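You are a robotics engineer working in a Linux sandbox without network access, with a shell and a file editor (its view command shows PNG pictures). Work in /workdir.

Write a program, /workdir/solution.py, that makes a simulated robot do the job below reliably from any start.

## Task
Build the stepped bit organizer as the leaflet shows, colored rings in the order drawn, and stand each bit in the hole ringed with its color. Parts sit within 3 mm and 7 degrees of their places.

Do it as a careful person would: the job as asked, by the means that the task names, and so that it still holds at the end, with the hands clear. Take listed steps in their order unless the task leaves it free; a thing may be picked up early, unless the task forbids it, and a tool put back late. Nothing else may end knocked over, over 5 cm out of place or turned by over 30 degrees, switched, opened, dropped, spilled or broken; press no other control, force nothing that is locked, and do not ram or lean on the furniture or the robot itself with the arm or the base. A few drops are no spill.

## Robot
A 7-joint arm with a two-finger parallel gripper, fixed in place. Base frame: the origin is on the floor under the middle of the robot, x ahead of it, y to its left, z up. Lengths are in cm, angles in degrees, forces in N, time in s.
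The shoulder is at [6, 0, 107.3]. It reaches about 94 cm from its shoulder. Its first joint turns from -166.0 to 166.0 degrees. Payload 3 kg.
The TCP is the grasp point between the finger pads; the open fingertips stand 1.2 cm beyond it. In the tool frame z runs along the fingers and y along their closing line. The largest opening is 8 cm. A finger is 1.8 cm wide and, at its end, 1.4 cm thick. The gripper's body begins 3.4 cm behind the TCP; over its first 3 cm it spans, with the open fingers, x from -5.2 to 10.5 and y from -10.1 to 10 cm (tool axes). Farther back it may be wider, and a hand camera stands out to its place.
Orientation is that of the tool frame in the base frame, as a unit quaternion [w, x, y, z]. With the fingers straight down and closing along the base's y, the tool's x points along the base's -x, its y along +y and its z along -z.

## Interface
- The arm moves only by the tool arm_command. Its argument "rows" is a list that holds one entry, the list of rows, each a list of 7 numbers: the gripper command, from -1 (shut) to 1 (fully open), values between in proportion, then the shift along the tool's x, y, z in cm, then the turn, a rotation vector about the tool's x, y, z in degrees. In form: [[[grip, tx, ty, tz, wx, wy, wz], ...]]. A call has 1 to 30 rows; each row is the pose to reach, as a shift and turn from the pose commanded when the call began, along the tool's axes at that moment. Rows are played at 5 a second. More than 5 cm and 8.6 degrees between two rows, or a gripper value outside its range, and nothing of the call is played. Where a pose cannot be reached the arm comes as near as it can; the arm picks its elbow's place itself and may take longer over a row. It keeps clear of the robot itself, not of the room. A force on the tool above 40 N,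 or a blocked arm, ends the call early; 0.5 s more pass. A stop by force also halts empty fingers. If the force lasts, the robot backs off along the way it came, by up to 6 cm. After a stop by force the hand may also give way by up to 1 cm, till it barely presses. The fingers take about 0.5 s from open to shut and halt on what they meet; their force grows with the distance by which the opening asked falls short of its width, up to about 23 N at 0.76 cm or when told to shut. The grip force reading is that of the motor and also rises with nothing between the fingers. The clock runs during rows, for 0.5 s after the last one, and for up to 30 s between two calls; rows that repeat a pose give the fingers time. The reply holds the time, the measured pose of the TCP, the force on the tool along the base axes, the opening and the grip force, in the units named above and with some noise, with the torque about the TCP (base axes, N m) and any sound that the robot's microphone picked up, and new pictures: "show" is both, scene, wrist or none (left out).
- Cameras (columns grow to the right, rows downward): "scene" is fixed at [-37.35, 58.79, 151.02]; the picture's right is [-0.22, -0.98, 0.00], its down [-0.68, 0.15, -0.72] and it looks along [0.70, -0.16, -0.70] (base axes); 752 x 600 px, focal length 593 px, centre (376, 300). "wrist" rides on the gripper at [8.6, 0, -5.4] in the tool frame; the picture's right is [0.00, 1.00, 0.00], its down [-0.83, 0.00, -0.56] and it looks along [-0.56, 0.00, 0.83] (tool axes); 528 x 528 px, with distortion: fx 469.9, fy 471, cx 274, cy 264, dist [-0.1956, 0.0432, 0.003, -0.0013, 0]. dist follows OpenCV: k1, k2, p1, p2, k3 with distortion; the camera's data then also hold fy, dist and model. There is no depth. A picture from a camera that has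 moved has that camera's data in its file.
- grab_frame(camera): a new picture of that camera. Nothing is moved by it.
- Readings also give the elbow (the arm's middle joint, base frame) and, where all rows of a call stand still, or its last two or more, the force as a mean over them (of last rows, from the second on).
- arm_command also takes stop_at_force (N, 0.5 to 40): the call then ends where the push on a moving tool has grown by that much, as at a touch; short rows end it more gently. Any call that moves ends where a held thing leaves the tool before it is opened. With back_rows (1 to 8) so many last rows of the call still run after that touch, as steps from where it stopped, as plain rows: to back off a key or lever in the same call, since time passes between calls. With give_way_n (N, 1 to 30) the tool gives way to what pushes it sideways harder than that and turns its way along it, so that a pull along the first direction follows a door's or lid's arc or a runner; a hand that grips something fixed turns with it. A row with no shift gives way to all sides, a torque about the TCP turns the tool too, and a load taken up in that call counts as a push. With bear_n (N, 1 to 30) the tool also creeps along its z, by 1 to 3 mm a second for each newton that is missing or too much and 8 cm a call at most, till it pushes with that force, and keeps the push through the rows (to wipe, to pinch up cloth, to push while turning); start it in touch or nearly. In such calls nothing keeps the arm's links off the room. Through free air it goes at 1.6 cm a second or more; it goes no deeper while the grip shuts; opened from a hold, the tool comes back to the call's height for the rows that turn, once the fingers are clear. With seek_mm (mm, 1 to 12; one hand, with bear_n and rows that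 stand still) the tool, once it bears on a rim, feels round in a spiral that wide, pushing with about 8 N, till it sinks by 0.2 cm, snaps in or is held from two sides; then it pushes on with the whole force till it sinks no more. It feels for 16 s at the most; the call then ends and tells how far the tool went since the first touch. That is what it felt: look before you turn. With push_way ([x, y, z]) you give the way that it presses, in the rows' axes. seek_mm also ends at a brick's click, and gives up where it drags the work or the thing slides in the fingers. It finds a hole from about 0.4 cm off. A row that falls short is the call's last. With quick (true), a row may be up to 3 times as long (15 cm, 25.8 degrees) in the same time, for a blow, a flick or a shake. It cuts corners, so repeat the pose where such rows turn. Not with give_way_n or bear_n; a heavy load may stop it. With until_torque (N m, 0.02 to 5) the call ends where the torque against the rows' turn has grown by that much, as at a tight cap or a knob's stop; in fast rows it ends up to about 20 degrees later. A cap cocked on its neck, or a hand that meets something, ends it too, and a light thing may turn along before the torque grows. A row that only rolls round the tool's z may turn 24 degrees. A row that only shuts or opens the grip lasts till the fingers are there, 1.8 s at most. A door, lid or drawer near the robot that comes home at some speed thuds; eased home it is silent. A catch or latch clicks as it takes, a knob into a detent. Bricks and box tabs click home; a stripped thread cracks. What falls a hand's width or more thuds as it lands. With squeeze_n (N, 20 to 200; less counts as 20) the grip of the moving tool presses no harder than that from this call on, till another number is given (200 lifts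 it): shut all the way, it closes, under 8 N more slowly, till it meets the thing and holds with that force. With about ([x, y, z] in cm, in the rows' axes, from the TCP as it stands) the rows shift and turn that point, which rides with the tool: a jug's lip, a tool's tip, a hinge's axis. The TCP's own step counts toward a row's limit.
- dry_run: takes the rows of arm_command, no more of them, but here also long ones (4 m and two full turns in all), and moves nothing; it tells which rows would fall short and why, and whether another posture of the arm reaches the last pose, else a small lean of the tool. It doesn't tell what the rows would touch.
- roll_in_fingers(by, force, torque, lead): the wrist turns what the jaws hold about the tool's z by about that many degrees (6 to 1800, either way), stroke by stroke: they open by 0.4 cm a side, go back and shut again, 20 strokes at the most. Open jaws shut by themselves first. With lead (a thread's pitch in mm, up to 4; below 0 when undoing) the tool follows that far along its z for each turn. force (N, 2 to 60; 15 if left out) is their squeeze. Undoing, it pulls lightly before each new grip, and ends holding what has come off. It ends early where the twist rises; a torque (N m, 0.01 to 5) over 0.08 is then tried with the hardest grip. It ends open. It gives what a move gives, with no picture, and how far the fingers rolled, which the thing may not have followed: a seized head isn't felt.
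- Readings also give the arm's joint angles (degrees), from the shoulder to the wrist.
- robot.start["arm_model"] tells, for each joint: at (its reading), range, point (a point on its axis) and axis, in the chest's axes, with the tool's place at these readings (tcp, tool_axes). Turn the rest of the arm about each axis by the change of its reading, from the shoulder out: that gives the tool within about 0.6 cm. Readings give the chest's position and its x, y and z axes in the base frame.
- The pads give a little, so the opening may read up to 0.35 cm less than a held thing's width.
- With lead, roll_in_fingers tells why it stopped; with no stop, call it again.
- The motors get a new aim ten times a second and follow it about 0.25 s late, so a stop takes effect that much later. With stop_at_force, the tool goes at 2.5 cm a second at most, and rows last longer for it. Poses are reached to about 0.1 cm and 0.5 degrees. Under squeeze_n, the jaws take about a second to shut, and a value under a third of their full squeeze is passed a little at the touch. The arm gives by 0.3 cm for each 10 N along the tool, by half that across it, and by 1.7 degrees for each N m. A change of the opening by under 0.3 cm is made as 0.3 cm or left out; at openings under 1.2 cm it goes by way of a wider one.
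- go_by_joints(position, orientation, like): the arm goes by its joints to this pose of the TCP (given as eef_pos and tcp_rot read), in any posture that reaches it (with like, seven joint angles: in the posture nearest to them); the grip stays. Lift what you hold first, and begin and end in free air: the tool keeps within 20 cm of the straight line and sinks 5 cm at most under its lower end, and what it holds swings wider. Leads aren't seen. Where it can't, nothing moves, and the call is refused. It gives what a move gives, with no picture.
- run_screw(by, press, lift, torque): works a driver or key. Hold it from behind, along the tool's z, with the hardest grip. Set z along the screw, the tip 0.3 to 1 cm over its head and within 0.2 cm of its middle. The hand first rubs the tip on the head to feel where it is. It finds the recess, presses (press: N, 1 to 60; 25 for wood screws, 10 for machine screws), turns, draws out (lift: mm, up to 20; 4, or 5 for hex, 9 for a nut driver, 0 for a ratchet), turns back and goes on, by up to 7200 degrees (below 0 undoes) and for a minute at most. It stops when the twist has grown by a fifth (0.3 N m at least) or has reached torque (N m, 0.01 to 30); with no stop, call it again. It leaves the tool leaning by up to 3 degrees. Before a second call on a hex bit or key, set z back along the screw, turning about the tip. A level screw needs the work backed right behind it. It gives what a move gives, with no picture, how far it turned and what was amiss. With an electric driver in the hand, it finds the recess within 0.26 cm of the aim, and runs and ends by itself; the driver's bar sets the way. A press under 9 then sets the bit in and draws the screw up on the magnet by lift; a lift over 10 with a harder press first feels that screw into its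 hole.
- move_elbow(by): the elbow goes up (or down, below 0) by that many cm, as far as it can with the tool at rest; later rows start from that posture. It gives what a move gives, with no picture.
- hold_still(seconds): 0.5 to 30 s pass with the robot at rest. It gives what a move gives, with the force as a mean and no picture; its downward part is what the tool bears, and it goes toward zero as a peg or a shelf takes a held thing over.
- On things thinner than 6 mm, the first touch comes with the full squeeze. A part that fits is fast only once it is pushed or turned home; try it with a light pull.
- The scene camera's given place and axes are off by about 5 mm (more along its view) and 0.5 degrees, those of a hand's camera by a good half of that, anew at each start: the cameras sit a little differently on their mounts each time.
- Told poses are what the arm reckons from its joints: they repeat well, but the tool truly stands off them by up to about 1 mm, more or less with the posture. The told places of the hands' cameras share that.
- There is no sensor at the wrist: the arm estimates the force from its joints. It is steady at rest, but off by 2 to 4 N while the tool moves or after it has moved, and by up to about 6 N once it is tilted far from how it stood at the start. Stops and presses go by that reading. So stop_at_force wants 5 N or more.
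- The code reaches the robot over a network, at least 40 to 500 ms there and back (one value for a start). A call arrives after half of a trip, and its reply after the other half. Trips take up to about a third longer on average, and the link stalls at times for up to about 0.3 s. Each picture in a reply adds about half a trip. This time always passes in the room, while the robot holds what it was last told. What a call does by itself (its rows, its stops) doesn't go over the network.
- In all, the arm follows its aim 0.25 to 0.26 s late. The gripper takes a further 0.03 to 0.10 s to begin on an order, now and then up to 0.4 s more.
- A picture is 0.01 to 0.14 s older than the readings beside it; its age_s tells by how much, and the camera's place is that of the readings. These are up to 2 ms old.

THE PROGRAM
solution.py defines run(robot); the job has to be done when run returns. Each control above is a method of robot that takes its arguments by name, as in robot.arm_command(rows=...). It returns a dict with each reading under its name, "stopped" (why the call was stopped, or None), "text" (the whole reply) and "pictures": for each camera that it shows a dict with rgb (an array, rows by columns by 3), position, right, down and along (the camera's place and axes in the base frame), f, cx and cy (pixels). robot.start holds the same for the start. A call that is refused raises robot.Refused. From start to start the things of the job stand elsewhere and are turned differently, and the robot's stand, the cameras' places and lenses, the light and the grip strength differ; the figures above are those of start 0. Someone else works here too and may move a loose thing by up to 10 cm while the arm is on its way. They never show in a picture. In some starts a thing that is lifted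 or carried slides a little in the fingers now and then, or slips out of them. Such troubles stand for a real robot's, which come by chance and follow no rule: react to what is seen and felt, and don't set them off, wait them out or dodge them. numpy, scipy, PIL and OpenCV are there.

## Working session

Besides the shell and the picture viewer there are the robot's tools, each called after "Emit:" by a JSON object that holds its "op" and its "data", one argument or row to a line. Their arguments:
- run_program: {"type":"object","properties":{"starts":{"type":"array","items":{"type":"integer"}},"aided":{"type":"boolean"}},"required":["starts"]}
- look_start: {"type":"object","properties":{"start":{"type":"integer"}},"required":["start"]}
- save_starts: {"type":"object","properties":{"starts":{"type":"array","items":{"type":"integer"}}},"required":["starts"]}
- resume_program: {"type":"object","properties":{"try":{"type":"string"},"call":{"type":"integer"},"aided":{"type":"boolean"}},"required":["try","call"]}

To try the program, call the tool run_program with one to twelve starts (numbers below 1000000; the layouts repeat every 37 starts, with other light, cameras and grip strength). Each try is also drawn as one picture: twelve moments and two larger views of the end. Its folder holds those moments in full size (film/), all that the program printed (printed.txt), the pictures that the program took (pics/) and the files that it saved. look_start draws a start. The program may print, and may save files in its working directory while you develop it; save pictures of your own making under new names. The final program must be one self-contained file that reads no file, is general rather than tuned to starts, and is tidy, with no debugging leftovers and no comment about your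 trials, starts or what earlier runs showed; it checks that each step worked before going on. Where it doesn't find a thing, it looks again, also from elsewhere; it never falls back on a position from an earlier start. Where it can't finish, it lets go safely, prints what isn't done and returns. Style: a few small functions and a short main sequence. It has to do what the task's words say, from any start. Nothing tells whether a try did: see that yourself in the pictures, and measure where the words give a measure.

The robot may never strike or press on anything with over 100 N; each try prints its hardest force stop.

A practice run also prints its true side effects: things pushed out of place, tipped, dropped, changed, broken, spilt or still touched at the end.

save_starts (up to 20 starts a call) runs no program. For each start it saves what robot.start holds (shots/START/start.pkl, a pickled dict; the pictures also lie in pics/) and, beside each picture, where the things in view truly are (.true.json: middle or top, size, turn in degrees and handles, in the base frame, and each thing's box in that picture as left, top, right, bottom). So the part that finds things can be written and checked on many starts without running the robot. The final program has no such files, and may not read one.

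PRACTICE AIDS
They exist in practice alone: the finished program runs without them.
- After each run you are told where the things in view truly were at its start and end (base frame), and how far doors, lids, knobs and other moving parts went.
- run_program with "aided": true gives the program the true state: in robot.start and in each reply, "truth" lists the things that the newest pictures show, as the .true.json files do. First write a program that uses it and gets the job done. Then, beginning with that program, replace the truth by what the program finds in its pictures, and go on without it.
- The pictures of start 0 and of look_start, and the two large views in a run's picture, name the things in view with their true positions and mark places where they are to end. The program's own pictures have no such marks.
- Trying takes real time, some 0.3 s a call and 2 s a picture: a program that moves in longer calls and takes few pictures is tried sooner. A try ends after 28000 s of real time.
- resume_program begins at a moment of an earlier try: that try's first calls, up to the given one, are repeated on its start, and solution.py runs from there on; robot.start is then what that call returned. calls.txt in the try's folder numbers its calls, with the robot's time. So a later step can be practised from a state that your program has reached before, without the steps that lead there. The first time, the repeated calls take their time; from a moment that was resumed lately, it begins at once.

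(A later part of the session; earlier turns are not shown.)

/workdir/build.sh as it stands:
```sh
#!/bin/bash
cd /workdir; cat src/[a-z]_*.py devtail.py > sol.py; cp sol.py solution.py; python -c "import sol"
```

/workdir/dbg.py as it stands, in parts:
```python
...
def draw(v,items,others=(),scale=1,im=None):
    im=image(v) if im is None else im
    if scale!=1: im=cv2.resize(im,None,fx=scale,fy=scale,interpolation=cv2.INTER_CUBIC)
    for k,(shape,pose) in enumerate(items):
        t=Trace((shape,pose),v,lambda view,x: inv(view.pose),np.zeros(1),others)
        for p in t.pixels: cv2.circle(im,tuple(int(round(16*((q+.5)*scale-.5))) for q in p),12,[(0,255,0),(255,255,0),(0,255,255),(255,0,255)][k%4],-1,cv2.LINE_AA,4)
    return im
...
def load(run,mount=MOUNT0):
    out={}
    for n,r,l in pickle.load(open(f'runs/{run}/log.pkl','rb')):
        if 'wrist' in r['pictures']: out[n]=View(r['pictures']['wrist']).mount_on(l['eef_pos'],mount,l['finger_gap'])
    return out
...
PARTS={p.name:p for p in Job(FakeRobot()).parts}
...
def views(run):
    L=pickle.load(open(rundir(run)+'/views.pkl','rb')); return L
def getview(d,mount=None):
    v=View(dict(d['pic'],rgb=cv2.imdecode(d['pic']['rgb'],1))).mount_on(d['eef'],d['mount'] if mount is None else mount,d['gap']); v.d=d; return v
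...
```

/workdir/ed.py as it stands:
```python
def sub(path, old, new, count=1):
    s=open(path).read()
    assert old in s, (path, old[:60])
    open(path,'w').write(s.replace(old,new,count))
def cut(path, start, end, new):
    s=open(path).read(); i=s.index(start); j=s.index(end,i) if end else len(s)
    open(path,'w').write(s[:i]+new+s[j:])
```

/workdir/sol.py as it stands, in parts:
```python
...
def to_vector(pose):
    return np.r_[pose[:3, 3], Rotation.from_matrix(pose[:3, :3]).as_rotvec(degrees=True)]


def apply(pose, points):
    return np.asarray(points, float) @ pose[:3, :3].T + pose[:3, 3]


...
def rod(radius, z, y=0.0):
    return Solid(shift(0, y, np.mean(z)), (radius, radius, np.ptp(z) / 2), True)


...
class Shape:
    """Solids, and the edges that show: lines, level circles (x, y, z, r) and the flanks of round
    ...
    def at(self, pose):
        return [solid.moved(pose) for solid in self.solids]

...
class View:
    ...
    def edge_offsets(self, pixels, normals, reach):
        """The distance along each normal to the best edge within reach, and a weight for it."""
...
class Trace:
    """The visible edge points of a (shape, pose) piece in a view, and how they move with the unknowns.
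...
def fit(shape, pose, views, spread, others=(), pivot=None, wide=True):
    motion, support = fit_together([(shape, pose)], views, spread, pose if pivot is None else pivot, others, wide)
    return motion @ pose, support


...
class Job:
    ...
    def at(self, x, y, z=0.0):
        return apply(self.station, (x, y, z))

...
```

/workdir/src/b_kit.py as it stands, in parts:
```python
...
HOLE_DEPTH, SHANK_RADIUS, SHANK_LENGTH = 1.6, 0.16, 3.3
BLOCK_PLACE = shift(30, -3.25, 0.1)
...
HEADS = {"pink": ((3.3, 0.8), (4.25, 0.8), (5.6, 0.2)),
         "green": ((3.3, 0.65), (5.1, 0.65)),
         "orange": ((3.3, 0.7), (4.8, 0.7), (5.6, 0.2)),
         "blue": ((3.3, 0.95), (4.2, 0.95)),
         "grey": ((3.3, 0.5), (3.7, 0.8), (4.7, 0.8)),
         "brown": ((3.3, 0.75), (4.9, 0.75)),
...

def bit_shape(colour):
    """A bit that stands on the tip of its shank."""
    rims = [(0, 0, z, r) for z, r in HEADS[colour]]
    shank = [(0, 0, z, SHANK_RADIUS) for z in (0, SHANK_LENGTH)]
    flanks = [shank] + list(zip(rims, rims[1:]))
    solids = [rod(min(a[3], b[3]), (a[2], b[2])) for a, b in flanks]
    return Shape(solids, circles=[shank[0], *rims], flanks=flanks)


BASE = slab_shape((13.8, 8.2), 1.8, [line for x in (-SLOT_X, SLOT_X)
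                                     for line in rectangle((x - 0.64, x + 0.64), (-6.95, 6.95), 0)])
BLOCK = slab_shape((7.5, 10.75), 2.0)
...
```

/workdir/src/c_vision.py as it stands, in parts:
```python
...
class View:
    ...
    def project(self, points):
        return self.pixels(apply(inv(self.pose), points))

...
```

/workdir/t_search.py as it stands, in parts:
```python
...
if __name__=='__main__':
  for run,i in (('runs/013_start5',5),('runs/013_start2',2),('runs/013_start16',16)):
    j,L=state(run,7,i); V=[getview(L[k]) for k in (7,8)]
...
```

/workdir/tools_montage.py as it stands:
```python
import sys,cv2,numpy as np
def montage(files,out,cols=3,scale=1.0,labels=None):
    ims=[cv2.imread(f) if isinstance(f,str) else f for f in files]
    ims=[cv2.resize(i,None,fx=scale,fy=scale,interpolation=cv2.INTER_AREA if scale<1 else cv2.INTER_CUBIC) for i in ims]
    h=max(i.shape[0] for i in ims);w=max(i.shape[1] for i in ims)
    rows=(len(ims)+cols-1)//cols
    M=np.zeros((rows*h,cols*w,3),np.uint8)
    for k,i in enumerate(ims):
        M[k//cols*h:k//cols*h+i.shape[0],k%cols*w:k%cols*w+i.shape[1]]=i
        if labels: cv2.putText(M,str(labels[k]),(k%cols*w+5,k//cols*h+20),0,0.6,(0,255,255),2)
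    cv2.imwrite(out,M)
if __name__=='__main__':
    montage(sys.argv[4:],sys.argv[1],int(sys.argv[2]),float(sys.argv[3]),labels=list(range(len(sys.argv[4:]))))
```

Emit:
{"op": "run_program", "data": {
  "starts": [2,3,5,32,10,20]
}}

```text
start 2: the program ran to its end; ended at 1141 s after 637 calls; force stops 0; side effects: none; picture: runs/014_start2/film.png
truly, at the start (base frame, cm): stepped side middle [37.5, 52.4, 78.6], turned -45.0 degrees; stepped side middle [63.7, 26.2, 78.6], turned -45.0 degrees; pink cone stone middle [73.5, 19.8, 78.7], turned -45.0 degrees; green barrel stone middle [69.3, 8.5, 78.5], turned -45.0 degrees; orange bullet stone middle [73.9, 27.3, 78.7], turned -45.0 degrees; blue wheel stone middle [62.2, 15.6, 78.1], turned -45.0 degrees; grey cup stone middle [73.2, 12.4, 78.3], turned -45.0 degrees; five hole rail middle [29.1, 60.9, 76.5], turned 45.0 degrees; brown coarse drum middle [77.4, 23.7, 78.4], turned -45.0 degrees; black fine drum middle [66.1, 19.5, 78.3], turned -45.0 degrees; red flap sander middle [77.1, 16.3, 78.1], turned -45.0 degrees; purple abrasive buff middle [65.8, 12.1, 78.2], turned -45.0 degrees; four hole rail middle [20.3, 73.4, 76.0], turned -89.0 degrees; white felt bob middle [70.0, 23.4, 78.3], turned -45.0 degrees; yellow cotton mop middle [81.0, 20.2, 78.2], turned -45.0 degrees; teal rubber point middle [69.6, 15.9, 78.8], turned -45.0 degrees
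truly, at the end (base frame, cm): stepped side middle [44.3, 49.9, 80.4], turned -46.0 degrees; stepped side middle [61.0, 32.9, 80.4], turned -46.0 degrees; pink cone stone middle [43.2, 44.5, 81.8], turned -54.0 degrees; green barrel stone middle [46.3, 41.4, 81.6], turned -46.0 degrees; orange bullet stone middle [49.5, 38.2, 81.8], turned -45.0 degrees; blue wheel stone middle [52.4, 35.0, 81.1], turned -46.0 degrees; grey cup stone middle [55.5, 31.9, 81.4], turned -46.0 degrees; five hole rail middle [49.4, 38.2, 79.6], turned -46.0 degrees; brown coarse drum middle [47.2, 47.0, 83.9], turned -46.0 degrees; black fine drum middle [50.8, 43.3, 83.8], turned -46.0 degrees; red flap sander middle [54.4, 39.6, 83.6], turned -46.0 degrees; purple abrasive buff middle [58.1, 35.8, 83.7], turned -30.0 degrees; four hole rail middle [52.6, 41.4, 82.0], turned -46.0 degrees; white felt bob middle [51.4, 49.2, 86.1], turned -45.0 degrees; yellow cotton mop middle [55.9, 44.6, 86.0], turned -45.0 degrees; teal rubber point middle [60.4, 40.1, 86.7], turned -46.0 degrees
install three hole rail: stopped in row 3: the held thing left the tool; the commanded pose is now the measured one
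not done: ['pink bit']

start 3: the program ran to its end; ended at 1228 s after 630 calls; force stops 0; side effects: none; picture: runs/014_start3/film.png
truly, at the start (base frame, cm): stepped side middle [44.6, 59.5, 78.6], turned -45.0 degrees; stepped side middle [70.8, 33.3, 78.6], turned -45.0 degrees; pink cone stone middle [80.6, 26.9, 78.7], turned -45.0 degrees; green barrel stone middle [76.4, 15.6, 78.5], turned -45.0 degrees; orange bullet stone middle [81.0, 34.3, 78.7], turned -45.0 degrees; blue wheel stone middle [69.3, 22.7, 78.1], turned -45.0 degrees; grey cup stone middle [80.3, 19.5, 78.3], turned -45.0 degrees; five hole rail middle [27.6, 79.6, 75.0], turned -149.0 degrees; brown coarse drum middle [84.5, 30.8, 78.4], turned -45.0 degrees; black fine drum middle [73.2, 26.6, 78.3], turned -45.0 degrees; red flap sander middle [84.2, 23.4, 78.1], turned -45.0 degrees; purple abrasive buff middle [72.8, 19.1, 78.2], turned -45.0 degrees; four hole rail middle [31.7, 72.4, 76.5], turned 45.0 degrees; white felt bob middle [77.1, 30.4, 78.3], turned -45.0 degrees; yellow cotton mop middle [88.0, 27.3, 78.2], turned -45.0 degrees; teal rubber point middle [76.7, 23.0, 78.8], turned -45.0 degrees
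truly, at the end (base frame, cm): stepped side middle [51.5, 56.9, 80.4], turned -45.0 degrees; stepped side middle [68.3, 40.1, 80.4], turned -45.0 degrees; pink cone stone middle [50.4, 51.5, 81.8], turned -45.0 degrees; green barrel stone middle [53.6, 48.4, 81.6], turned -45.0 degrees; orange bullet stone middle [56.7, 45.2, 81.8], turned -35.0 degrees; blue wheel stone middle [59.8, 42.1, 81.1], turned -45.0 degrees; grey cup stone middle [62.9, 39.0, 81.4], turned -45.0 degrees; five hole rail middle [56.6, 45.2, 79.6], turned -45.0 degrees; brown coarse drum middle [54.3, 54.1, 83.9], turned -90.0 degrees; black fine drum middle [58.1, 50.3, 83.8], turned -44.0 degrees; red flap sander middle [61.8, 46.7, 83.6], turned -45.0 degrees; purple abrasive buff middle [65.4, 43.0, 83.7], turned -30.0 degrees; four hole rail middle [59.9, 48.5, 82.0], turned -45.0 degrees; white felt bob middle [58.6, 56.3, 86.1], turned -45.0 degrees; yellow cotton mop middle [63.1, 51.7, 86.0], turned -90.0 degrees; teal rubber point middle [67.7, 47.1, 86.7], turned -45.0 degrees
install right side: stopped in row 6: the held thing left the tool; the commanded pose is now the measured one
install orange bit: it does not go in
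not done: []

start 5: the program ran to its end; ended at 1057 s after 592 calls; force stops 0; side effects: none; picture: runs/014_start5/film.png
truly, at the start (base frame, cm): stepped side middle [68.6, 10.5, 78.6], turned -90.0 degrees; stepped side middle [68.6, -26.5, 78.6], turned -90.0 degrees; pink cone stone middle [71.0, -38.0, 78.7], turned -90.0 degrees; green barrel stone middle [60.0, -43.0, 78.5], turned -90.0 degrees; orange bullet stone middle [76.5, -33.0, 78.7], turned -90.0 degrees; blue wheel stone middle [60.0, -33.0, 78.1], turned -90.0 degrees; grey cup stone middle [65.5, -43.0, 78.3], turned -90.0 degrees; five hole rail middle [68.6, 22.5, 76.5], turned 0.0 degrees; brown coarse drum middle [76.5, -38.0, 78.4], turned -90.0 degrees; black fine drum middle [65.5, -33.0, 78.3], turned -90.0 degrees; red flap sander middle [71.0, -43.0, 78.1], turned -90.0 degrees; purple abrasive buff middle [60.0, -38.0, 78.2], turned -90.0 degrees; four hole rail middle [73.7, 33.8, 75.7], turned -180.0 degrees; white felt bob middle [71.0, -33.0, 78.3], turned -90.0 degrees; yellow cotton mop middle [76.5, -43.0, 78.2], turned -90.0 degrees; teal rubber point middle [65.5, -38.0, 78.8], turned -90.0 degrees
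truly, at the end (base frame, cm): stepped side middle [71.7, 3.9, 80.4], turned -90.0 degrees; stepped side middle [71.7, -20.0, 80.4], turned -90.0 degrees; pink cone stone middle [67.2, 0.7, 81.8], turned -90.0 degrees; green barrel stone middle [67.1, -3.7, 81.6], turned -90.0 degrees; orange bullet stone middle [62.6, -8.4, 77.1], turned -102.0 degrees; blue wheel stone middle [67.1, -12.5, 81.1], turned -90.0 degrees; grey cup stone middle [67.1, -16.9, 81.4], turned -90.0 degrees; five hole rail middle [67.1, -8.1, 79.6], turned -90.0 degrees; brown coarse drum middle [71.7, -0.2, 83.9], turned -90.0 degrees; black fine drum middle [71.7, -5.4, 83.8], turned -90.0 degrees; red flap sander middle [71.8, -10.7, 83.6], turned -90.0 degrees; purple abrasive buff middle [71.7, -15.8, 83.7], turned -75.0 degrees; four hole rail middle [71.7, -8.0, 82.0], turned -90.0 degrees; white felt bob middle [76.3, -1.7, 86.1], turned -90.0 degrees; yellow cotton mop middle [76.3, -8.0, 86.0], turned -91.0 degrees; teal rubber point middle [76.3, -14.4, 86.7], turned -90.0 degrees
install orange bit: it does not lie in the fingers as it should
install orange bit: it is not found
install orange bit: it is not found
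install orange bit: it is not found
install orange bit: it is not found
not done: ['orange bit']

start 32: the program ran to its end; ended at 748 s after 401 calls; force stops 0; side effects: none; picture: runs/014_start32/film.png
truly, at the start (base frame, cm): stepped side middle [48.2, 48.9, 78.6], turned -45.0 degrees; stepped side middle [74.3, 22.7, 78.6], turned -45.0 degrees; pink cone stone middle [84.1, 16.3, 78.7], turned -45.0 degrees; green barrel stone middle [79.9, 5.0, 78.5], turned -45.0 degrees; orange bullet stone middle [84.5, 23.7, 78.7], turned -45.0 degrees; blue wheel stone middle [72.8, 12.1, 78.1], turned -45.0 degrees; grey cup stone middle [83.8, 8.9, 78.3], turned -45.0 degrees; five hole rail middle [39.7, 57.3, 76.5], turned 45.0 degrees; brown coarse drum middle [88.0, 20.2, 78.4], turned -45.0 degrees; black fine drum middle [76.7, 16.0, 78.3], turned -45.0 degrees; red flap sander middle [87.7, 12.8, 78.1], turned -45.0 degrees; purple abrasive buff middle [76.4, 8.5, 78.2], turned -45.0 degrees; four hole rail middle [35.7, 70.8, 75.6], turned -133.0 degrees; white felt bob middle [80.6, 19.8, 78.3], turned -45.0 degrees; yellow cotton mop middle [91.6, 16.7, 78.2], turned -45.0 degrees; teal rubber point middle [80.2, 12.4, 78.8], turned -45.0 degrees
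truly, at the end (base frame, cm): stepped side middle [54.9, 46.2, 80.4], turned -45.0 degrees; stepped side middle [71.8, 29.5, 80.4], turned -45.0 degrees; pink cone stone middle [53.8, 40.8, 81.8], turned -45.0 degrees; green barrel stone middle [57.0, 37.7, 81.6], turned -45.0 degrees; orange bullet stone middle [60.1, 34.7, 81.8], turned -44.0 degrees; blue wheel stone middle [63.1, 31.5, 81.1], turned -45.0 degrees; grey cup stone middle [66.3, 28.4, 81.4], turned -45.0 degrees; five hole rail middle [60.1, 34.6, 79.6], turned -45.0 degrees; brown coarse drum middle [57.8, 43.3, 83.9], turned -90.0 degrees; black fine drum middle [61.5, 39.7, 83.8], turned -44.0 degrees; red flap sander middle [65.2, 36.0, 83.6], turned -30.0 degrees; purple abrasive buff middle [68.9, 32.3, 83.7], turned -30.0 degrees; four hole rail middle [63.3, 37.8, 82.0], turned -45.0 degrees; white felt bob middle [62.0, 45.6, 86.1], turned -45.0 degrees; yellow cotton mop middle [91.6, 16.7, 78.1], turned -45.0 degrees; teal rubber point middle [71.1, 36.6, 86.7], turned -45.0 degrees
install four hole rail: it is not where it was
install yellow bit: no grip reaches it
install yellow bit: no grip reaches it
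install yellow bit: no grip reaches it
install yellow bit: no grip reaches it
install yellow bit: no grip reaches it
not done: ['yellow bit']

start 10: the program ran to its end; ended at 1179 s after 621 calls; force stops 0; side effects: none; picture: runs/014_start10/film.png
truly, at the start (base frame, cm): stepped side middle [44.6, 59.5, 78.6], turned -45.0 degrees; stepped side middle [70.8, 33.3, 78.6], turned -45.0 degrees; pink cone stone middle [80.6, 26.9, 78.7], turned -45.0 degrees; green barrel stone middle [76.4, 15.6, 78.5], turned -45.0 degrees; orange bullet stone middle [81.0, 34.3, 78.7], turned -45.0 degrees; blue wheel stone middle [69.3, 22.7, 78.1], turned -45.0 degrees; grey cup stone middle [80.3, 19.5, 78.3], turned -45.0 degrees; five hole rail middle [36.1, 68.0, 76.5], turned 45.0 degrees; brown coarse drum middle [84.5, 30.8, 78.4], turned -45.0 degrees; black fine drum middle [73.2, 26.6, 78.3], turned -45.0 degrees; red flap sander middle [84.2, 23.4, 78.1], turned -45.0 degrees; purple abrasive buff middle [72.8, 19.1, 78.2], turned -45.0 degrees; four hole rail middle [24.5, 75.2, 76.1], turned 86.0 degrees; white felt bob middle [77.1, 30.4, 78.3], turned -45.0 degrees; yellow cotton mop middle [88.0, 27.3, 78.2], turned -45.0 degrees; teal rubber point middle [76.7, 23.0, 78.8], turned -45.0 degrees
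truly, at the end (base frame, cm): stepped side middle [51.5, 56.9, 80.4], turned -45.0 degrees; stepped side middle [68.3, 40.1, 80.4], turned -45.0 degrees; pink cone stone middle [50.5, 51.5, 81.8], turned -45.0 degrees; green barrel stone middle [53.5, 48.3, 81.6], turned -45.0 degrees; orange bullet stone middle [58.1, 50.3, 84.2], turned -45.0 degrees; blue wheel stone middle [59.7, 42.1, 81.1], turned -45.0 degrees; grey cup stone middle [62.8, 39.0, 81.4], turned -39.0 degrees; five hole rail middle [56.6, 45.3, 79.6], turned -45.0 degrees; brown coarse drum middle [54.3, 54.0, 83.9], turned -90.0 degrees; black fine drum middle [67.6, 47.2, 86.2], turned -45.0 degrees; red flap sander middle [61.7, 46.6, 83.6], turned -45.0 degrees; purple abrasive buff middle [65.4, 43.0, 83.7], turned -38.0 degrees; four hole rail middle [59.9, 48.5, 82.0], turned -45.0 degrees; white felt bob middle [58.6, 56.3, 86.1], turned -45.0 degrees; yellow cotton mop middle [63.1, 51.8, 86.0], turned -90.0 degrees; teal rubber point middle [76.8, 22.2, 78.1], turned 1.0 degrees
install teal bit: the arm fell short
install teal bit: it is not where it was
install black bit: it is not where it was
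install black bit: it is not where it was
install orange bit: it is not where it was
install orange bit: it is not found
install orange bit: it is not found
install orange bit: it is not found
install orange bit: it is not found
not done: ['orange bit']

start 20: the program ran to its end; ended at 834 s after 440 calls; force stops 0; side effects: none; picture: runs/014_start20/film.png
truly, at the start (base frame, cm): stepped side middle [44.6, 52.4, 78.6], turned -45.0 degrees; stepped side middle [70.8, 26.2, 78.6], turned -45.0 degrees; pink cone stone middle [80.6, 19.8, 78.7], turned -45.0 degrees; green barrel stone middle [76.4, 8.5, 78.5], turned -45.0 degrees; orange bullet stone middle [81.0, 27.3, 78.7], turned -45.0 degrees; blue wheel stone middle [69.3, 15.6, 78.1], turned -45.0 degrees; grey cup stone middle [80.3, 12.4, 78.3], turned -45.0 degrees; five hole rail middle [36.1, 60.9, 76.5], turned 45.0 degrees; brown coarse drum middle [84.5, 23.7, 78.4], turned -45.0 degrees; black fine drum middle [73.2, 19.5, 78.3], turned -45.0 degrees; red flap sander middle [84.2, 16.3, 78.1], turned -45.0 degrees; purple abrasive buff middle [72.8, 12.1, 78.2], turned -45.0 degrees; four hole rail middle [30.8, 73.8, 76.1], turned -105.0 degrees; white felt bob middle [77.1, 23.4, 78.3], turned -45.0 degrees; yellow cotton mop middle [88.0, 20.2, 78.2], turned -45.0 degrees; teal rubber point middle [76.7, 15.9, 78.8], turned -45.0 degrees
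truly, at the end (base frame, cm): stepped side middle [51.5, 49.9, 80.4], turned -45.0 degrees; stepped side middle [68.4, 33.1, 80.4], turned -45.0 degrees; pink cone stone middle [50.5, 44.4, 81.8], turned -45.0 degrees; green barrel stone middle [53.6, 41.3, 81.6], turned -45.0 degrees; orange bullet stone middle [56.6, 38.3, 81.8], turned -45.0 degrees; blue wheel stone middle [59.8, 35.1, 81.1], turned -45.0 degrees; grey cup stone middle [63.0, 32.0, 81.4], turned -45.0 degrees; five hole rail middle [56.7, 38.3, 79.6], turned -45.0 degrees; brown coarse drum middle [54.4, 47.1, 83.9], turned -45.0 degrees; black fine drum middle [58.1, 43.3, 83.8], turned -45.0 degrees; red flap sander middle [61.8, 39.7, 83.6], turned -45.0 degrees; purple abrasive buff middle [65.5, 36.0, 83.7], turned -30.0 degrees; four hole rail middle [60.0, 41.5, 82.0], turned -45.0 degrees; white felt bob middle [58.6, 49.3, 86.1], turned -45.0 degrees; yellow cotton mop middle [63.2, 44.7, 86.0], turned -104.0 degrees; teal rubber point middle [67.7, 40.2, 86.7], turned -45.0 degrees
not done: []
```

```bash
cd /workdir; echo == 10; grep -n -B12 -A8 "SETBACK" runs/014_start10/notes.txt | cut -c1-170 | head -60
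```

```text
== 10
96-281s v47 down [-0.02 -0.02  0.08  0.37 -0.2  -0.01] [1.4, -1.3, 1.3]
97-285s v48 inspect yellow bit 0.76 [-0.03 -0.02 -0.03  0.16  0.02 -0.  ]
98-285s v48 seated? [   0.02    0.05    0.11   -0.08   -0.79 -149.74]
99-293s v49 inspect teal bit 0.76 [ 0.02  0.09  0.    2.01 -0.86 -0.  ]
100-293s v49 take teal bit [  29.96   -6.06    2.7  -125.84  125.84    1.26] 2.70 0.00 [ 6.4  4.6  6.4 -0.  -0.  90. ]
101-302s v50 hold [-0.21  0.    0.05 -0.28  2.5   0.  ] 0.74 1.22
102-308s v51 hold [-0.    0.    0.01  0.08 -0.01 -0.  ] 0.75 1.22
103-308s v51 place [-0.03 -0.04  0.1   0.02  0.02  0.24] 0.90
104-308s v51 line up [ 0.02  0.03 -0.05 -0.07  0.1  -0.4 ] [0.02 0.03 0.05]
105-311s v51 touch [ 0.07  0.04 -0.14 -0.06  0.09 -0.36]
106-312s v52 hold [  0.64   0.    -0.32   0.39 -21.57   0.01] 0.57 1.22
107-312s v52 down [  0.96   0.01   0.53  -0.53 -21.46  -0.34] [0.6, -1.8, -1.1]
108:316s v52 SETBACK install teal bit the arm fell short [   5.8     0.31   13.54  116.61 -117.09   19.46]
109-325s v54 hold [-0.01  0.    0.05 -0.15  2.51 -0.02] 0.62 1.22
110-325s v54 place [ 0.01  0.02  0.02  0.   -0.    0.01] 0.99
111-325s v54 line up [-0.17 -0.02 -0.06 -0.13  2.57 -0.09] [0.17 0.02 0.06]
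112-327s v54 touch [ 0.09 -0.05  1.85  0.13  0.03  0.04]
113-334s v55 hold [ 0.01 -0.   -0.   -0.01  0.13 -0.  ] 0.38 1.22
114-334s v55 down [ 0.06 -0.01  1.64  0.15  0.11  0.02] [0.8, -1.5, -1.5]
115-338s v56 hold [ 0.02 -0.01 -0.06 -0.56  2.86 -0.08] 0.44 1.22
116-338s v56 place [-0.    0.02  0.04  0.   -0.    0.01] 0.99
--
134-381s v62 place [-0.03  0.02  0.03 -0.01 -0.   -0.02] 0.97
135-381s v62 line up [ 0.   -0.07 -0.02  0.11 -0.17  0.12] [0.   0.07 0.02]
136-384s v62 touch [-0.23 -0.07  0.82  0.15 -0.21  0.04]
137-392s v63 hold [-0.17 -0.06 -0.03  0.67 -1.89  0.04] 0.60 1.23
138-392s v63 down [-0.03 -0.22  0.51 -0.76 -1.69  0.25] [0.6, -0.9, -0.3]
139-396s v64 hold [-0.01  0.    0.    0.06 -0.13 -0.  ] 0.58 1.23
140-396s v64 place [-0.03  0.01  0.05  0.    0.   -0.01] 0.99
141-396s v64 line up [-0.05  0.07  0.05 -0.2  -0.12  0.15] [0.05 0.07 0.05]
142-399s v64 touch [ 0.25 -0.02  0.3  -0.26 -0.13  0.18]
143-406s v65 hold [ 0.1  -0.   -0.01  0.13 -0.5   0.01] 0.53 1.22
144-406s v65 down [ 0.34 -0.   -0.03 -0.3  -0.61 -0.18] [-0.1, 1.1, 3.9]
145-414s v66 inspect teal bit 0.09 [-0.1   0.05 -0.02  0.5  -1.07 -0.  ]
146:414s v66 SETBACK install teal bit it is not where it was [  29.93   -6.01    7.97 -127.43  127.13    0.96]
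147-427s v69 locate teal bit 0.70 [24.98 -6.07 -1.31  0.76 -0.72 -0.  ]
148-434s v70 inspect teal bit 0.58 [ 0.01 -0.16  0.01 -2.35 -0.09  0.  ]
149-434s v70 take teal bit [  24.93   -6.11    2.89  126.86 -126.89    2.65] 2.70 0.00 [ 6.4  4.6  6.4 -0.  -0.  90. ]
150-442s v71 hold [-0.03  0.01 -0.05 -0.18 -0.33  0.  ] 0.74 1.22
151-447s v72 hold [-0.   -0.01 -0.   -0.05 -0.06  0.  ] 0.68 1.20
152-447s v72 place [-0.08 -0.02  0.09  0.02  0.02  0.02] 0.90
153-447s v72 line up [ 0.13  0.02 -0.07  0.19 -0.11 -0.21] [0.13 0.02 0.07]
154-450s v72 touch [ 0.01  0.    1.51 -0.18 -0.13  0.12]
--
160-474s v76 inspect brown bit 0.88 [ 0.05  0.02  0.01  0.44 -0.43 -0.  ]
161-474s v76 take brown bit [  29.86    4.77    2.71 -155.56  -64.31  -30.53] 2.90 2.00 [ -7.8  -0.    4.   -0.   -0.  180. ]
162-483s v77 hold [-0.03 -0.   -0.06  0.27 -0.33  0.1 ] 0.86 1.44
163-493s v78 hold [-0.    0.01  0.    0.01 -0.11  0.  ] 0.86 1.44
164-493s v78 place [ 0.01  0.    0.08 -0.    0.   -0.02] 0.99
165-493s v78 line up [ 0.01  0.02 -0.16 -0.22  0.09  0.29] [0.01 0.02 0.16]
166-495s v78 touch [ 0.02  0.   -0.01 -0.24  0.02  0.28]
167-496s v79 hold [-0.   -0.   -0.   -0.11 -0.05 -0.04] 0.62 1.44
168-496s v79 down [ 0.02  0.01 -0.01 -0.1   0.05  0.28] [1.8, -1.5, 0.6]
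169-500s v80 inspect brown bit 0.68 [ 0.03 -0.05 -0.01 -0.03  0.96  0.  ]
170-500s v80 seated? [  -0.06    0.04    0.06    1.6     0.21 -179.73]
171-507s v81 inspect black bit 0.12 [ 0.06 -0.06 -0.01  0.28 -0.69 -0.  ]
172:507s v81 SETBACK install black bit it is not where it was [  25.03   -6.06    8.16  127.39 -127.09    0.24]
173-520s v84 locate black bit 0.55 None
174-532s v86 locate black bit 0.59 [30.37  0.37 -2.24 14.82 -5.54 -0.  ]
175-539s v87 inspect black bit 0.20 [ 0.01 -0.07 -0.02  1.18  0.35 -0.  ]
```

```bash
cd /workdir; echo == 2; grep -n "pink" runs/014_start2/notes.txt | cut -c1-170 | head -20; awk '/inspect pink/{c++} c>=1 && c<=3' runs/014_start2/notes.txt | cut -c1-150 | head -24; echo == 5;  grep -B12 -A3 "does not lie" runs/014_start5/notes.txt | cut -c1-150
```

```text
== 2
9:37s v6 bit pink 6 0.23
159:520s v79 inspect pink bit 0.67 [ 0.02  0.1  -0.    2.42 -0.88  0.  ]
160:520s v79 take pink bit [  29.95   -0.58    2.69 -125.62  125.62    1.69] 3.00 0.00 [-8.8 -4.6  1.6 -0.   0.  90. ]
168:554s v83 inspect pink bit 0.66 [ 0.05 -0.01  0.12 -0.01  1.43  0.  ]
170:557s v84 inspect pink bit 0.70 [-0.09  0.   -0.01  0.24  1.38  0.  ]
171:557s v84 take pink bit [  -8.74   -4.47    5.92 -125.55  127.53    3.43] 3.00 0.00 [-8.8 -4.6  1.6 -0.   0.  90. ]
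209:659s v98 inspect pink bit 0.55 [-0.01 -0.01 -0.04  0.13 -0.78  0.  ]
211:663s v99 inspect pink bit 0.74 [-0.12  0.03 -0.02  0.01 -0.74 -0.  ]
212:663s v99 take pink bit [  -8.78   -4.36    5.79 -126.41  126.9     1.84] 3.00 0.00 [-8.8 -4.6  1.6 -0.   0.  90. ]
256:771s v115 inspect pink bit 0.59 [-0.03  0.   -0.07 -0.13 -0.68 -0.  ]
258:775s v116 inspect pink bit 0.72 [-0.1   0.02 -0.01 -0.14 -0.86 -0.  ]
259:775s v116 take pink bit [  -8.86   -4.39    5.78 -125.8   126.55    1.59] 3.00 0.00 [-8.8 -4.6  1.6 -0.   0.  90. ]
303:882s v132 inspect pink bit 0.61 [-0.06 -0.   -0.07 -2.07 -0.92 -0.  ]
305:886s v133 inspect pink bit 0.72 [-0.04  0.05  0.   -0.1  -1.28 -0.  ]
306:886s v133 take pink bit [  -8.95   -4.38    5.72 -124.7   125.71   -0.02] 3.00 0.00 [-8.8 -4.6  1.6 -0.   0.  90. ]
338:963s v145 inspect pink bit 0.66 [ 0.02  0.01  0.01 -0.26 -1.44  0.  ]
520s v79 inspect pink bit 0.67 [ 0.02  0.1  -0.    2.42 -0.88  0.  ]
520s v79 take pink bit [  29.95   -0.58    2.69 -125.62  125.62    1.69] 3.00 0.00 [-8.8 -4.6  1.6 -0.   0.  90. ]
530s v80 hold [-0.21  0.06  0.17  1.17  1.99 -0.01] 0.68 1.49
538s v81 hold [-0.    0.    0.   -0.05  0.05  0.  ] 0.58 1.49
538s v81 place [ 0.15  0.01  0.03 -0.   -0.   -0.42] 0.89
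538s v81 line up [-0.09  0.03 -0.07  0.17  0.07  0.54] [0.09 0.03 0.07]
541s v81 touch [ 0.    0.01  1.31 -0.11  0.01  0.04]
549s v82 hold [ 0.16 -0.   -0.09 -0.81 -5.07 -0.01] 0.51 1.47
549s v82 down [ 0.2   0.01 -0.02  0.61 -5.06 -0.5 ] [2.6, 1.5, 0.4]
554s v83 inspect pink bit 0.66 [ 0.05 -0.01  0.12 -0.01  1.43  0.  ]
554s v83 seated? [ 0.    0.39  0.14  3.32 -2.39 89.06]
557s v84 inspect pink bit 0.70 [-0.09  0.   -0.01  0.24  1.38  0.  ]
557s v84 take pink bit [  -8.74   -4.47    5.92 -125.55  127.53    3.43] 3.00 0.00 [-8.8 -4.6  1.6 -0.   0.  90. ]
566s v85 hold [-0.21  0.07  0.16  0.22  0.63 -0.  ] 0.70 1.47
569s v86 hold [-0.01 -0.    0.01  0.13  0.13 -0.  ] 0.69 1.47
569s v86 place [ 0.02  0.01  0.03 -0.01  0.01 -0.18] 0.90
569s v86 line up [-0.07 -0.06 -0.02 -0.24  0.25  0.31] [0.07 0.06 0.02]
571s v86 touch [-0.02 -0.03  1.56 -0.33  0.24  0.37]
578s v87 hold [-0.13 -0.01  0.02  0.08  5.3   0.  ] 0.62 1.48
578s v87 down [-0.35  0.02  1.5  -0.28  5.58  0.3 ] [1.3, 1.2, 1.1]
582s v88 hold [-0.07  0.    0.04 -0.03  3.65  0.  ] 0.68 1.48
582s v88 place [ 0.04  0.04  0.01 -0.01 -0.01 -0.18] 0.90
582s v88 line up [-0.29 -0.06 -0.07  0.11  3.75  0.21] [0.29 0.06 0.07]
585s v88 touch [-0.01  0.    1.54 -0.29  0.12  0.18]
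== 5
549s v94 hold [ 0.01  0.   -0.01 -0.06  0.26  0.  ] 0.48 1.23
549s v94 down [-0.03  0.01  0.15  0.25  0.09 -0.22] [-0.1, -1.7, 1.4]
553s v95 inspect green bit 0.70 [ 0.16 -0.04 -0.03  1.09  0.64 -0.  ]
553s v95 seated? [ 0.04  0.15  0.19  0.45  1.64 89.82]
558s v96 inspect orange bit 0.73 [-0.04  0.14 -0.01  2.13 -0.73  0.  ]
558s v96 take orange bit [  24.91    4.98    2.69 -125.84  125.84    1.55] 2.80 0.00 [ 0.  -4.6  1.6  0.  -0.  90. ]
566s v97 hold [-0.01  0.06 -0.11  0.58  1.71 -0.  ] 0.70 1.29
573s v98 hold [ 0.01 -0.   -0.01 -0.12 -0.02  0.  ] 0.61 1.29
573s v98 place [ 0.13 -0.01  0.08 -0.    0.04  0.09] 0.92
573s v98 line up [-0.08  0.06 -0.07  0.05  0.15  0.17] [0.08 0.06 0.07]
576s v98 touch [ 0.03 -0.03  0.03 -0.12  0.04 -0.32]
577s v99 hold [ 0.   -0.   -0.01 -0.04 -0.02  0.  ] 0.35 1.29
577s v99 SETBACK install orange bit it does not lie in the fingers as it should [   0.09   -4.44    5.8  -126.39  126.88    2.15]
586s v101 hold [ 0.01  0.01 -0.01 -0.06  0.01  0.  ] 0.64 1.29
586s v101 place [-0.    0.    0.   -0.    0.   -0.05] 0.99
586s v101 line up [-0.12 -0.02  0.05 -0.11 -0.27 -0.09] [0.12 0.02 0.05]
```

```bash
cd /workdir; cat > zoom.py <<'E'
from dbg import *
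def zoom(L,i,name,size=200,scale=2.6,draw_it=True):
    v=getview(L[i]); n=L[min(i+1,len(L)-1)]; part=PARTS[name]
    pose=v.hand@(n['hold'] if n['held']==name else L[i]['hold']) if L[i]['held']==name else L[i]['poses'][name]
    c=v.project(apply(pose,[(0,0,3.2)]))[0]
    im=draw(v,[(part.shape,pose)] if draw_it else [],scale=scale)
    x0,y0=(np.clip(c-size/2,0,528-size)*scale).astype(int); s=int(size*scale)
    return im[y0:y0+s,x0:x0+s]
if __name__=='__main__':
    L=views(sys.argv[1]); name=sys.argv[2]+' bit'; idx=[int(a) for a in sys.argv[3:]]
    montage([zoom(L,i,name,230,1.7,d) for d in (False,True) for i in idx],'/workdir/tmp/m.png',len(idx),1,labels=idx*2)
E
python zoom.py runs/014_start2 pink 79 80 81 82
```

```text
(no output)
```

View /workdir/tmp/m.png

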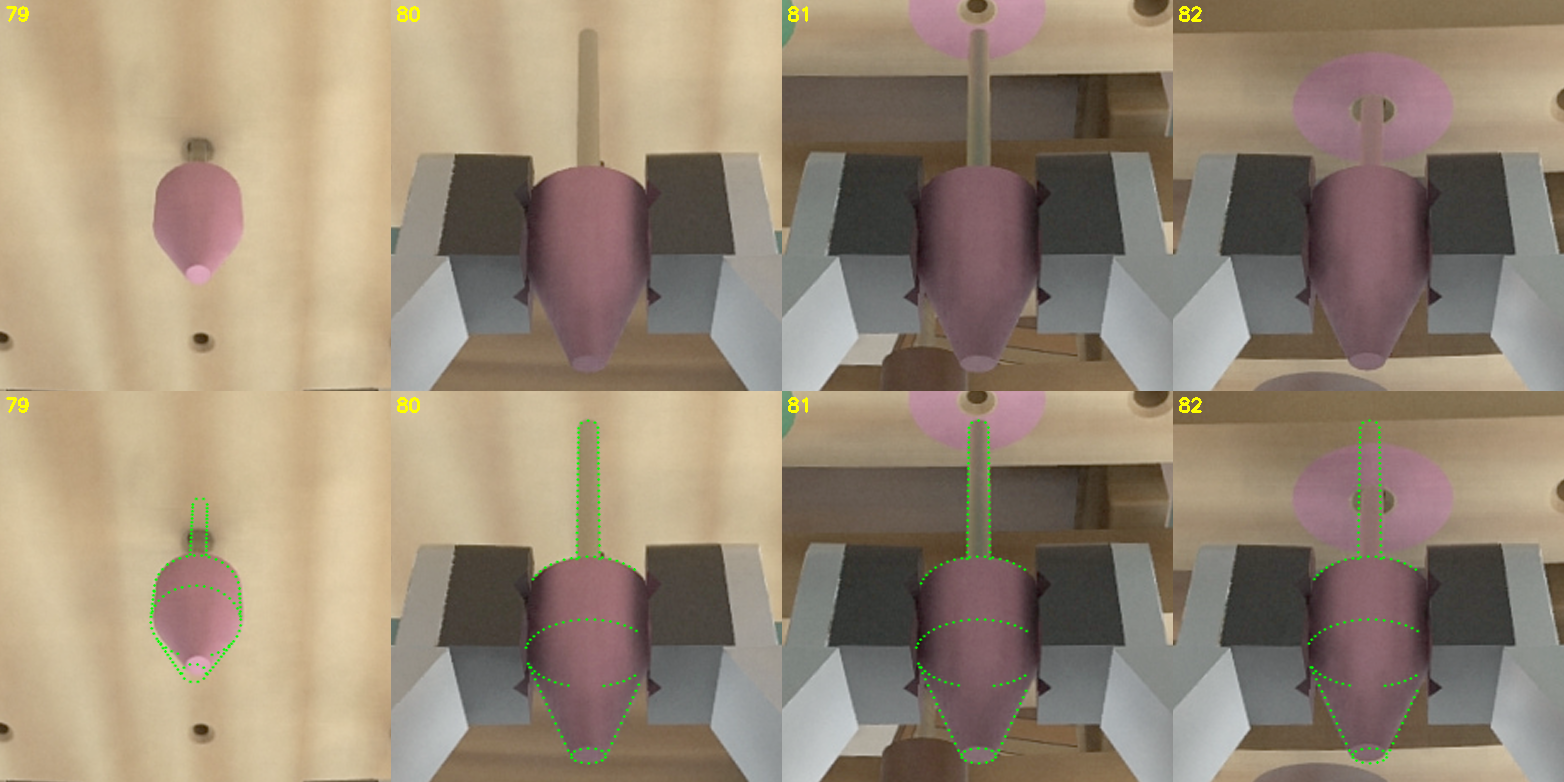

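```bash
cd /workdir; python - <<'E'
import json
for t in json.load(open('shots/0/pics/000_scene.true.json'))['things']: print(t['name'],t['centre'],t['size'])
E
cat > heads.py <<'E'
from zoom import *
L=views('runs/014_start20')
ims=[]
for b in [p for p in PARTS if 'bit' in p]:
    idx=[i for i,d in enumerate(L) if d['held']==b]
    ims.append((zoom(L,idx[0]-1,b,150,1.7,False),zoom(L,idx[0],b,255,1.0,False)))
montage([a for a,b in ims[:6]]+[b for a,b in ims[:6]]+[a for a,b in ims[6:]]+[b for a,b in ims[6:]],'tmp/m.png',6,1)
E
python heads.py
```

```text
stepped side [30.5, 59.5, 78.6] [1.2, 13.8, 8.4]
stepped side [56.6, 33.3, 78.6] [1.2, 13.8, 8.4]
pink cone stone [66.5, 26.9, 78.7] [1.6, 1.6, 5.6]
green barrel stone [62.2, 15.6, 78.5] [1.3, 1.3, 5.2]
orange bullet stone [66.8, 34.3, 78.7] [1.4, 1.4, 5.6]
blue wheel stone [55.2, 22.7, 78.1] [1.9, 1.9, 4.3]
grey cup stone [66.1, 19.5, 78.3] [1.6, 1.6, 4.8]
five hole rail [18.2, 69.2, 76.5] [26.2, 3.2, 2.0]
brown coarse drum [70.4, 30.8, 78.4] [1.5, 1.5, 5.0]
black fine drum [59.0, 26.6, 78.3] [1.3, 1.3, 4.8]
red flap sander [70.0, 23.4, 78.1] [2.2, 2.2, 4.4]
purple abrasive buff [58.7, 19.1, 78.2] [2.2, 2.2, 4.6]
four hole rail [9.5, 74.7, 75.0] [26.2, 3.2, 2.0]
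white felt bob [62.9, 30.4, 78.3] [2.0, 2.0, 4.7]
yellow cotton mop [73.9, 27.3, 78.2] [2.4, 2.4, 4.5]
teal rubber point [62.6, 23.0, 78.8] [1.3, 1.3, 5.8]
```

View /workdir/tmp/m.png

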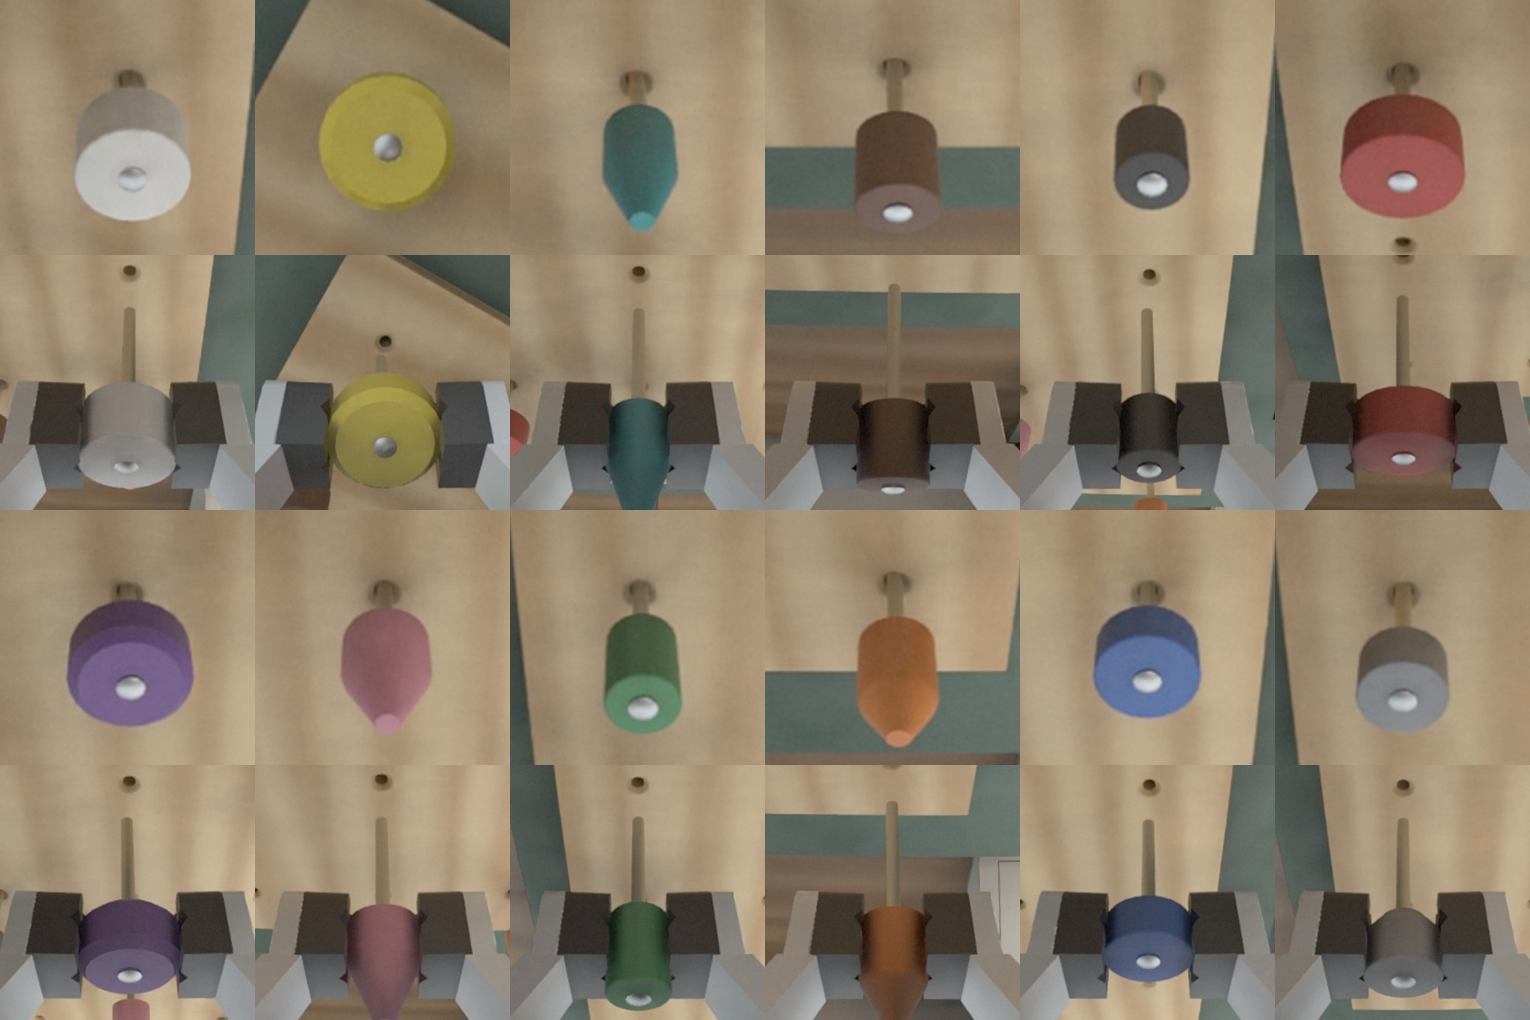

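```bash
cd /workdir; python - <<'E'
from ed import *
cut('src/b_kit.py','def bit_shape(','BASE = ','''def bit_shape(colour):
    """A bit that stands on the tip of its shank. A cone meets its cylinder without a visible edge."""
    rims = [(0, 0, z, r) for z, r in HEADS[colour]]
    shank = [(0, 0, z, SHANK_RADIUS) for z in (0, SHANK_LENGTH)]
    flanks = [shank] + list(zip(rims, rims[1:]))
    slices = [np.linspace(a, b, 2 + int(abs(a[3] - b[3]) / 0.25)) for a, b in flanks]
    solids = [rod(min(a[3], b[3]), (a[2], b[2])) for ends in slices for a, b in zip(ends, ends[1:])]
    return Shape(solids, circles=[shank[0], *(rims[::2] if len(rims) == 3 else rims)], flanks=flanks)


''')
E
./build.sh; cat > fitheads.py <<'E'
from dbg import *
import sol
runs=[f'runs/014_start{s}' for s in (2,3,5,32,20)]+['runs/013_start16']
data={c:[] for c in HEADS}
for r in runs:
    L=views(r); S=L[10]['station']; block=S@BLOCK_PLACE
    for c in HEADS:
        b=c+' bit'; idx=[i for i,d in enumerate(L) if d['held']==b]
        if not idx: continue
        home=L[8]['poses'][b]
        data[c].append((getview(L[idx[0]-1]),home,BLOCK.at(block),(0.05,0.05,0.02,0.3,0.3,0.01),None))
        v=getview(L[idx[0]]); data[c].append((v,v.hand@L[idx[0]+1]['hold'],[],(0.1,0.05,0.1,0.5,1.5,0.3),v.hand))
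def score(c,prof,show=False):
    sol.HEADS[c]=prof; sh=bit_shape(c); tot=[]; 
    for v,pose,o,sp,piv in data[c]:
        p,s=fit(sh,pose,[v],sp,o,piv,wide=False); p,s=fit(sh,p,[v],np.array(sp)/3,o,piv,wide=False)
        t=Trace((sh,p),v,lambda view,x: inv(view.pose),np.zeros(1),o); off,w=v.edge_offsets(t.pixels,t.normals,3)
        tot.append(np.mean(w*np.exp(-(off/0.8)**2)))
        if show: print('   ',to_vector(inv(pose)@p).round(2),round(s,2))
    return np.mean(tot)
for c in sys.argv[1:]:
    prof=np.array(HEADS[c],float)
    if c in('pink','orange','teal'): prof[-1,0]-=0.1
    s0=score(c,HEADS[c]); best=score(c,prof)
    for step in (0.08,0.04,0.02):
        for _ in range(3):
            imp=False
            for i,k in product(range(len(prof)),(0,1)):
                for d in (step,-step):
                    q=prof.copy(); q[i,k]+=d
                    if k==1: q[np.isclose(prof[:,1],prof[i,1]),1]=q[i,1]
                    s=score(c,q)
                    if s>best+0.002: best,prof,imp=s,q,True
            if not imp: break
    print(c,round(s0,3),round(best,3),prof.round(2).tolist(),flush=True)
E
(python fitheads.py pink orange teal grey green white > tmp/h1.txt &  python fitheads.py purple yellow blue brown black red > tmp/h2.txt; wait); cat tmp/h1.txt tmp/h2.txt
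```

```text
pink 0.695 0.778 [[3.3, 0.8], [4.23, 0.8], [5.52, 0.2]]
orange 0.679 0.758 [[3.28, 0.7], [4.72, 0.7], [5.5, 0.2]]
teal 0.685 0.772 [[3.3, 0.65], [4.52, 0.65], [5.7, 0.2]]
grey 0.747 0.784 [[3.32, 0.5], [3.7, 0.8], [4.74, 0.8]]
green 0.779 0.779 [[3.3, 0.65], [5.1, 0.65]]
white 0.733 0.744 [[3.28, 1.0], [4.6, 1.0]]
purple 0.708 0.717 [[3.28, 0.9], [3.48, 1.1], [4.3, 1.1], [4.5, 0.9]]
yellow 0.575 0.64 [[3.32, 1.0], [3.52, 1.2], [4.24, 1.2], [4.44, 1.0]]
blue 0.768 0.815 [[3.26, 0.95], [4.2, 0.95]]
brown 0.654 0.659 [[3.3, 0.75], [4.92, 0.75]]
black 0.789 0.799 [[3.28, 0.65], [4.7, 0.65]]
red 0.777 0.801 [[3.28, 1.1], [4.3, 1.1]]
```

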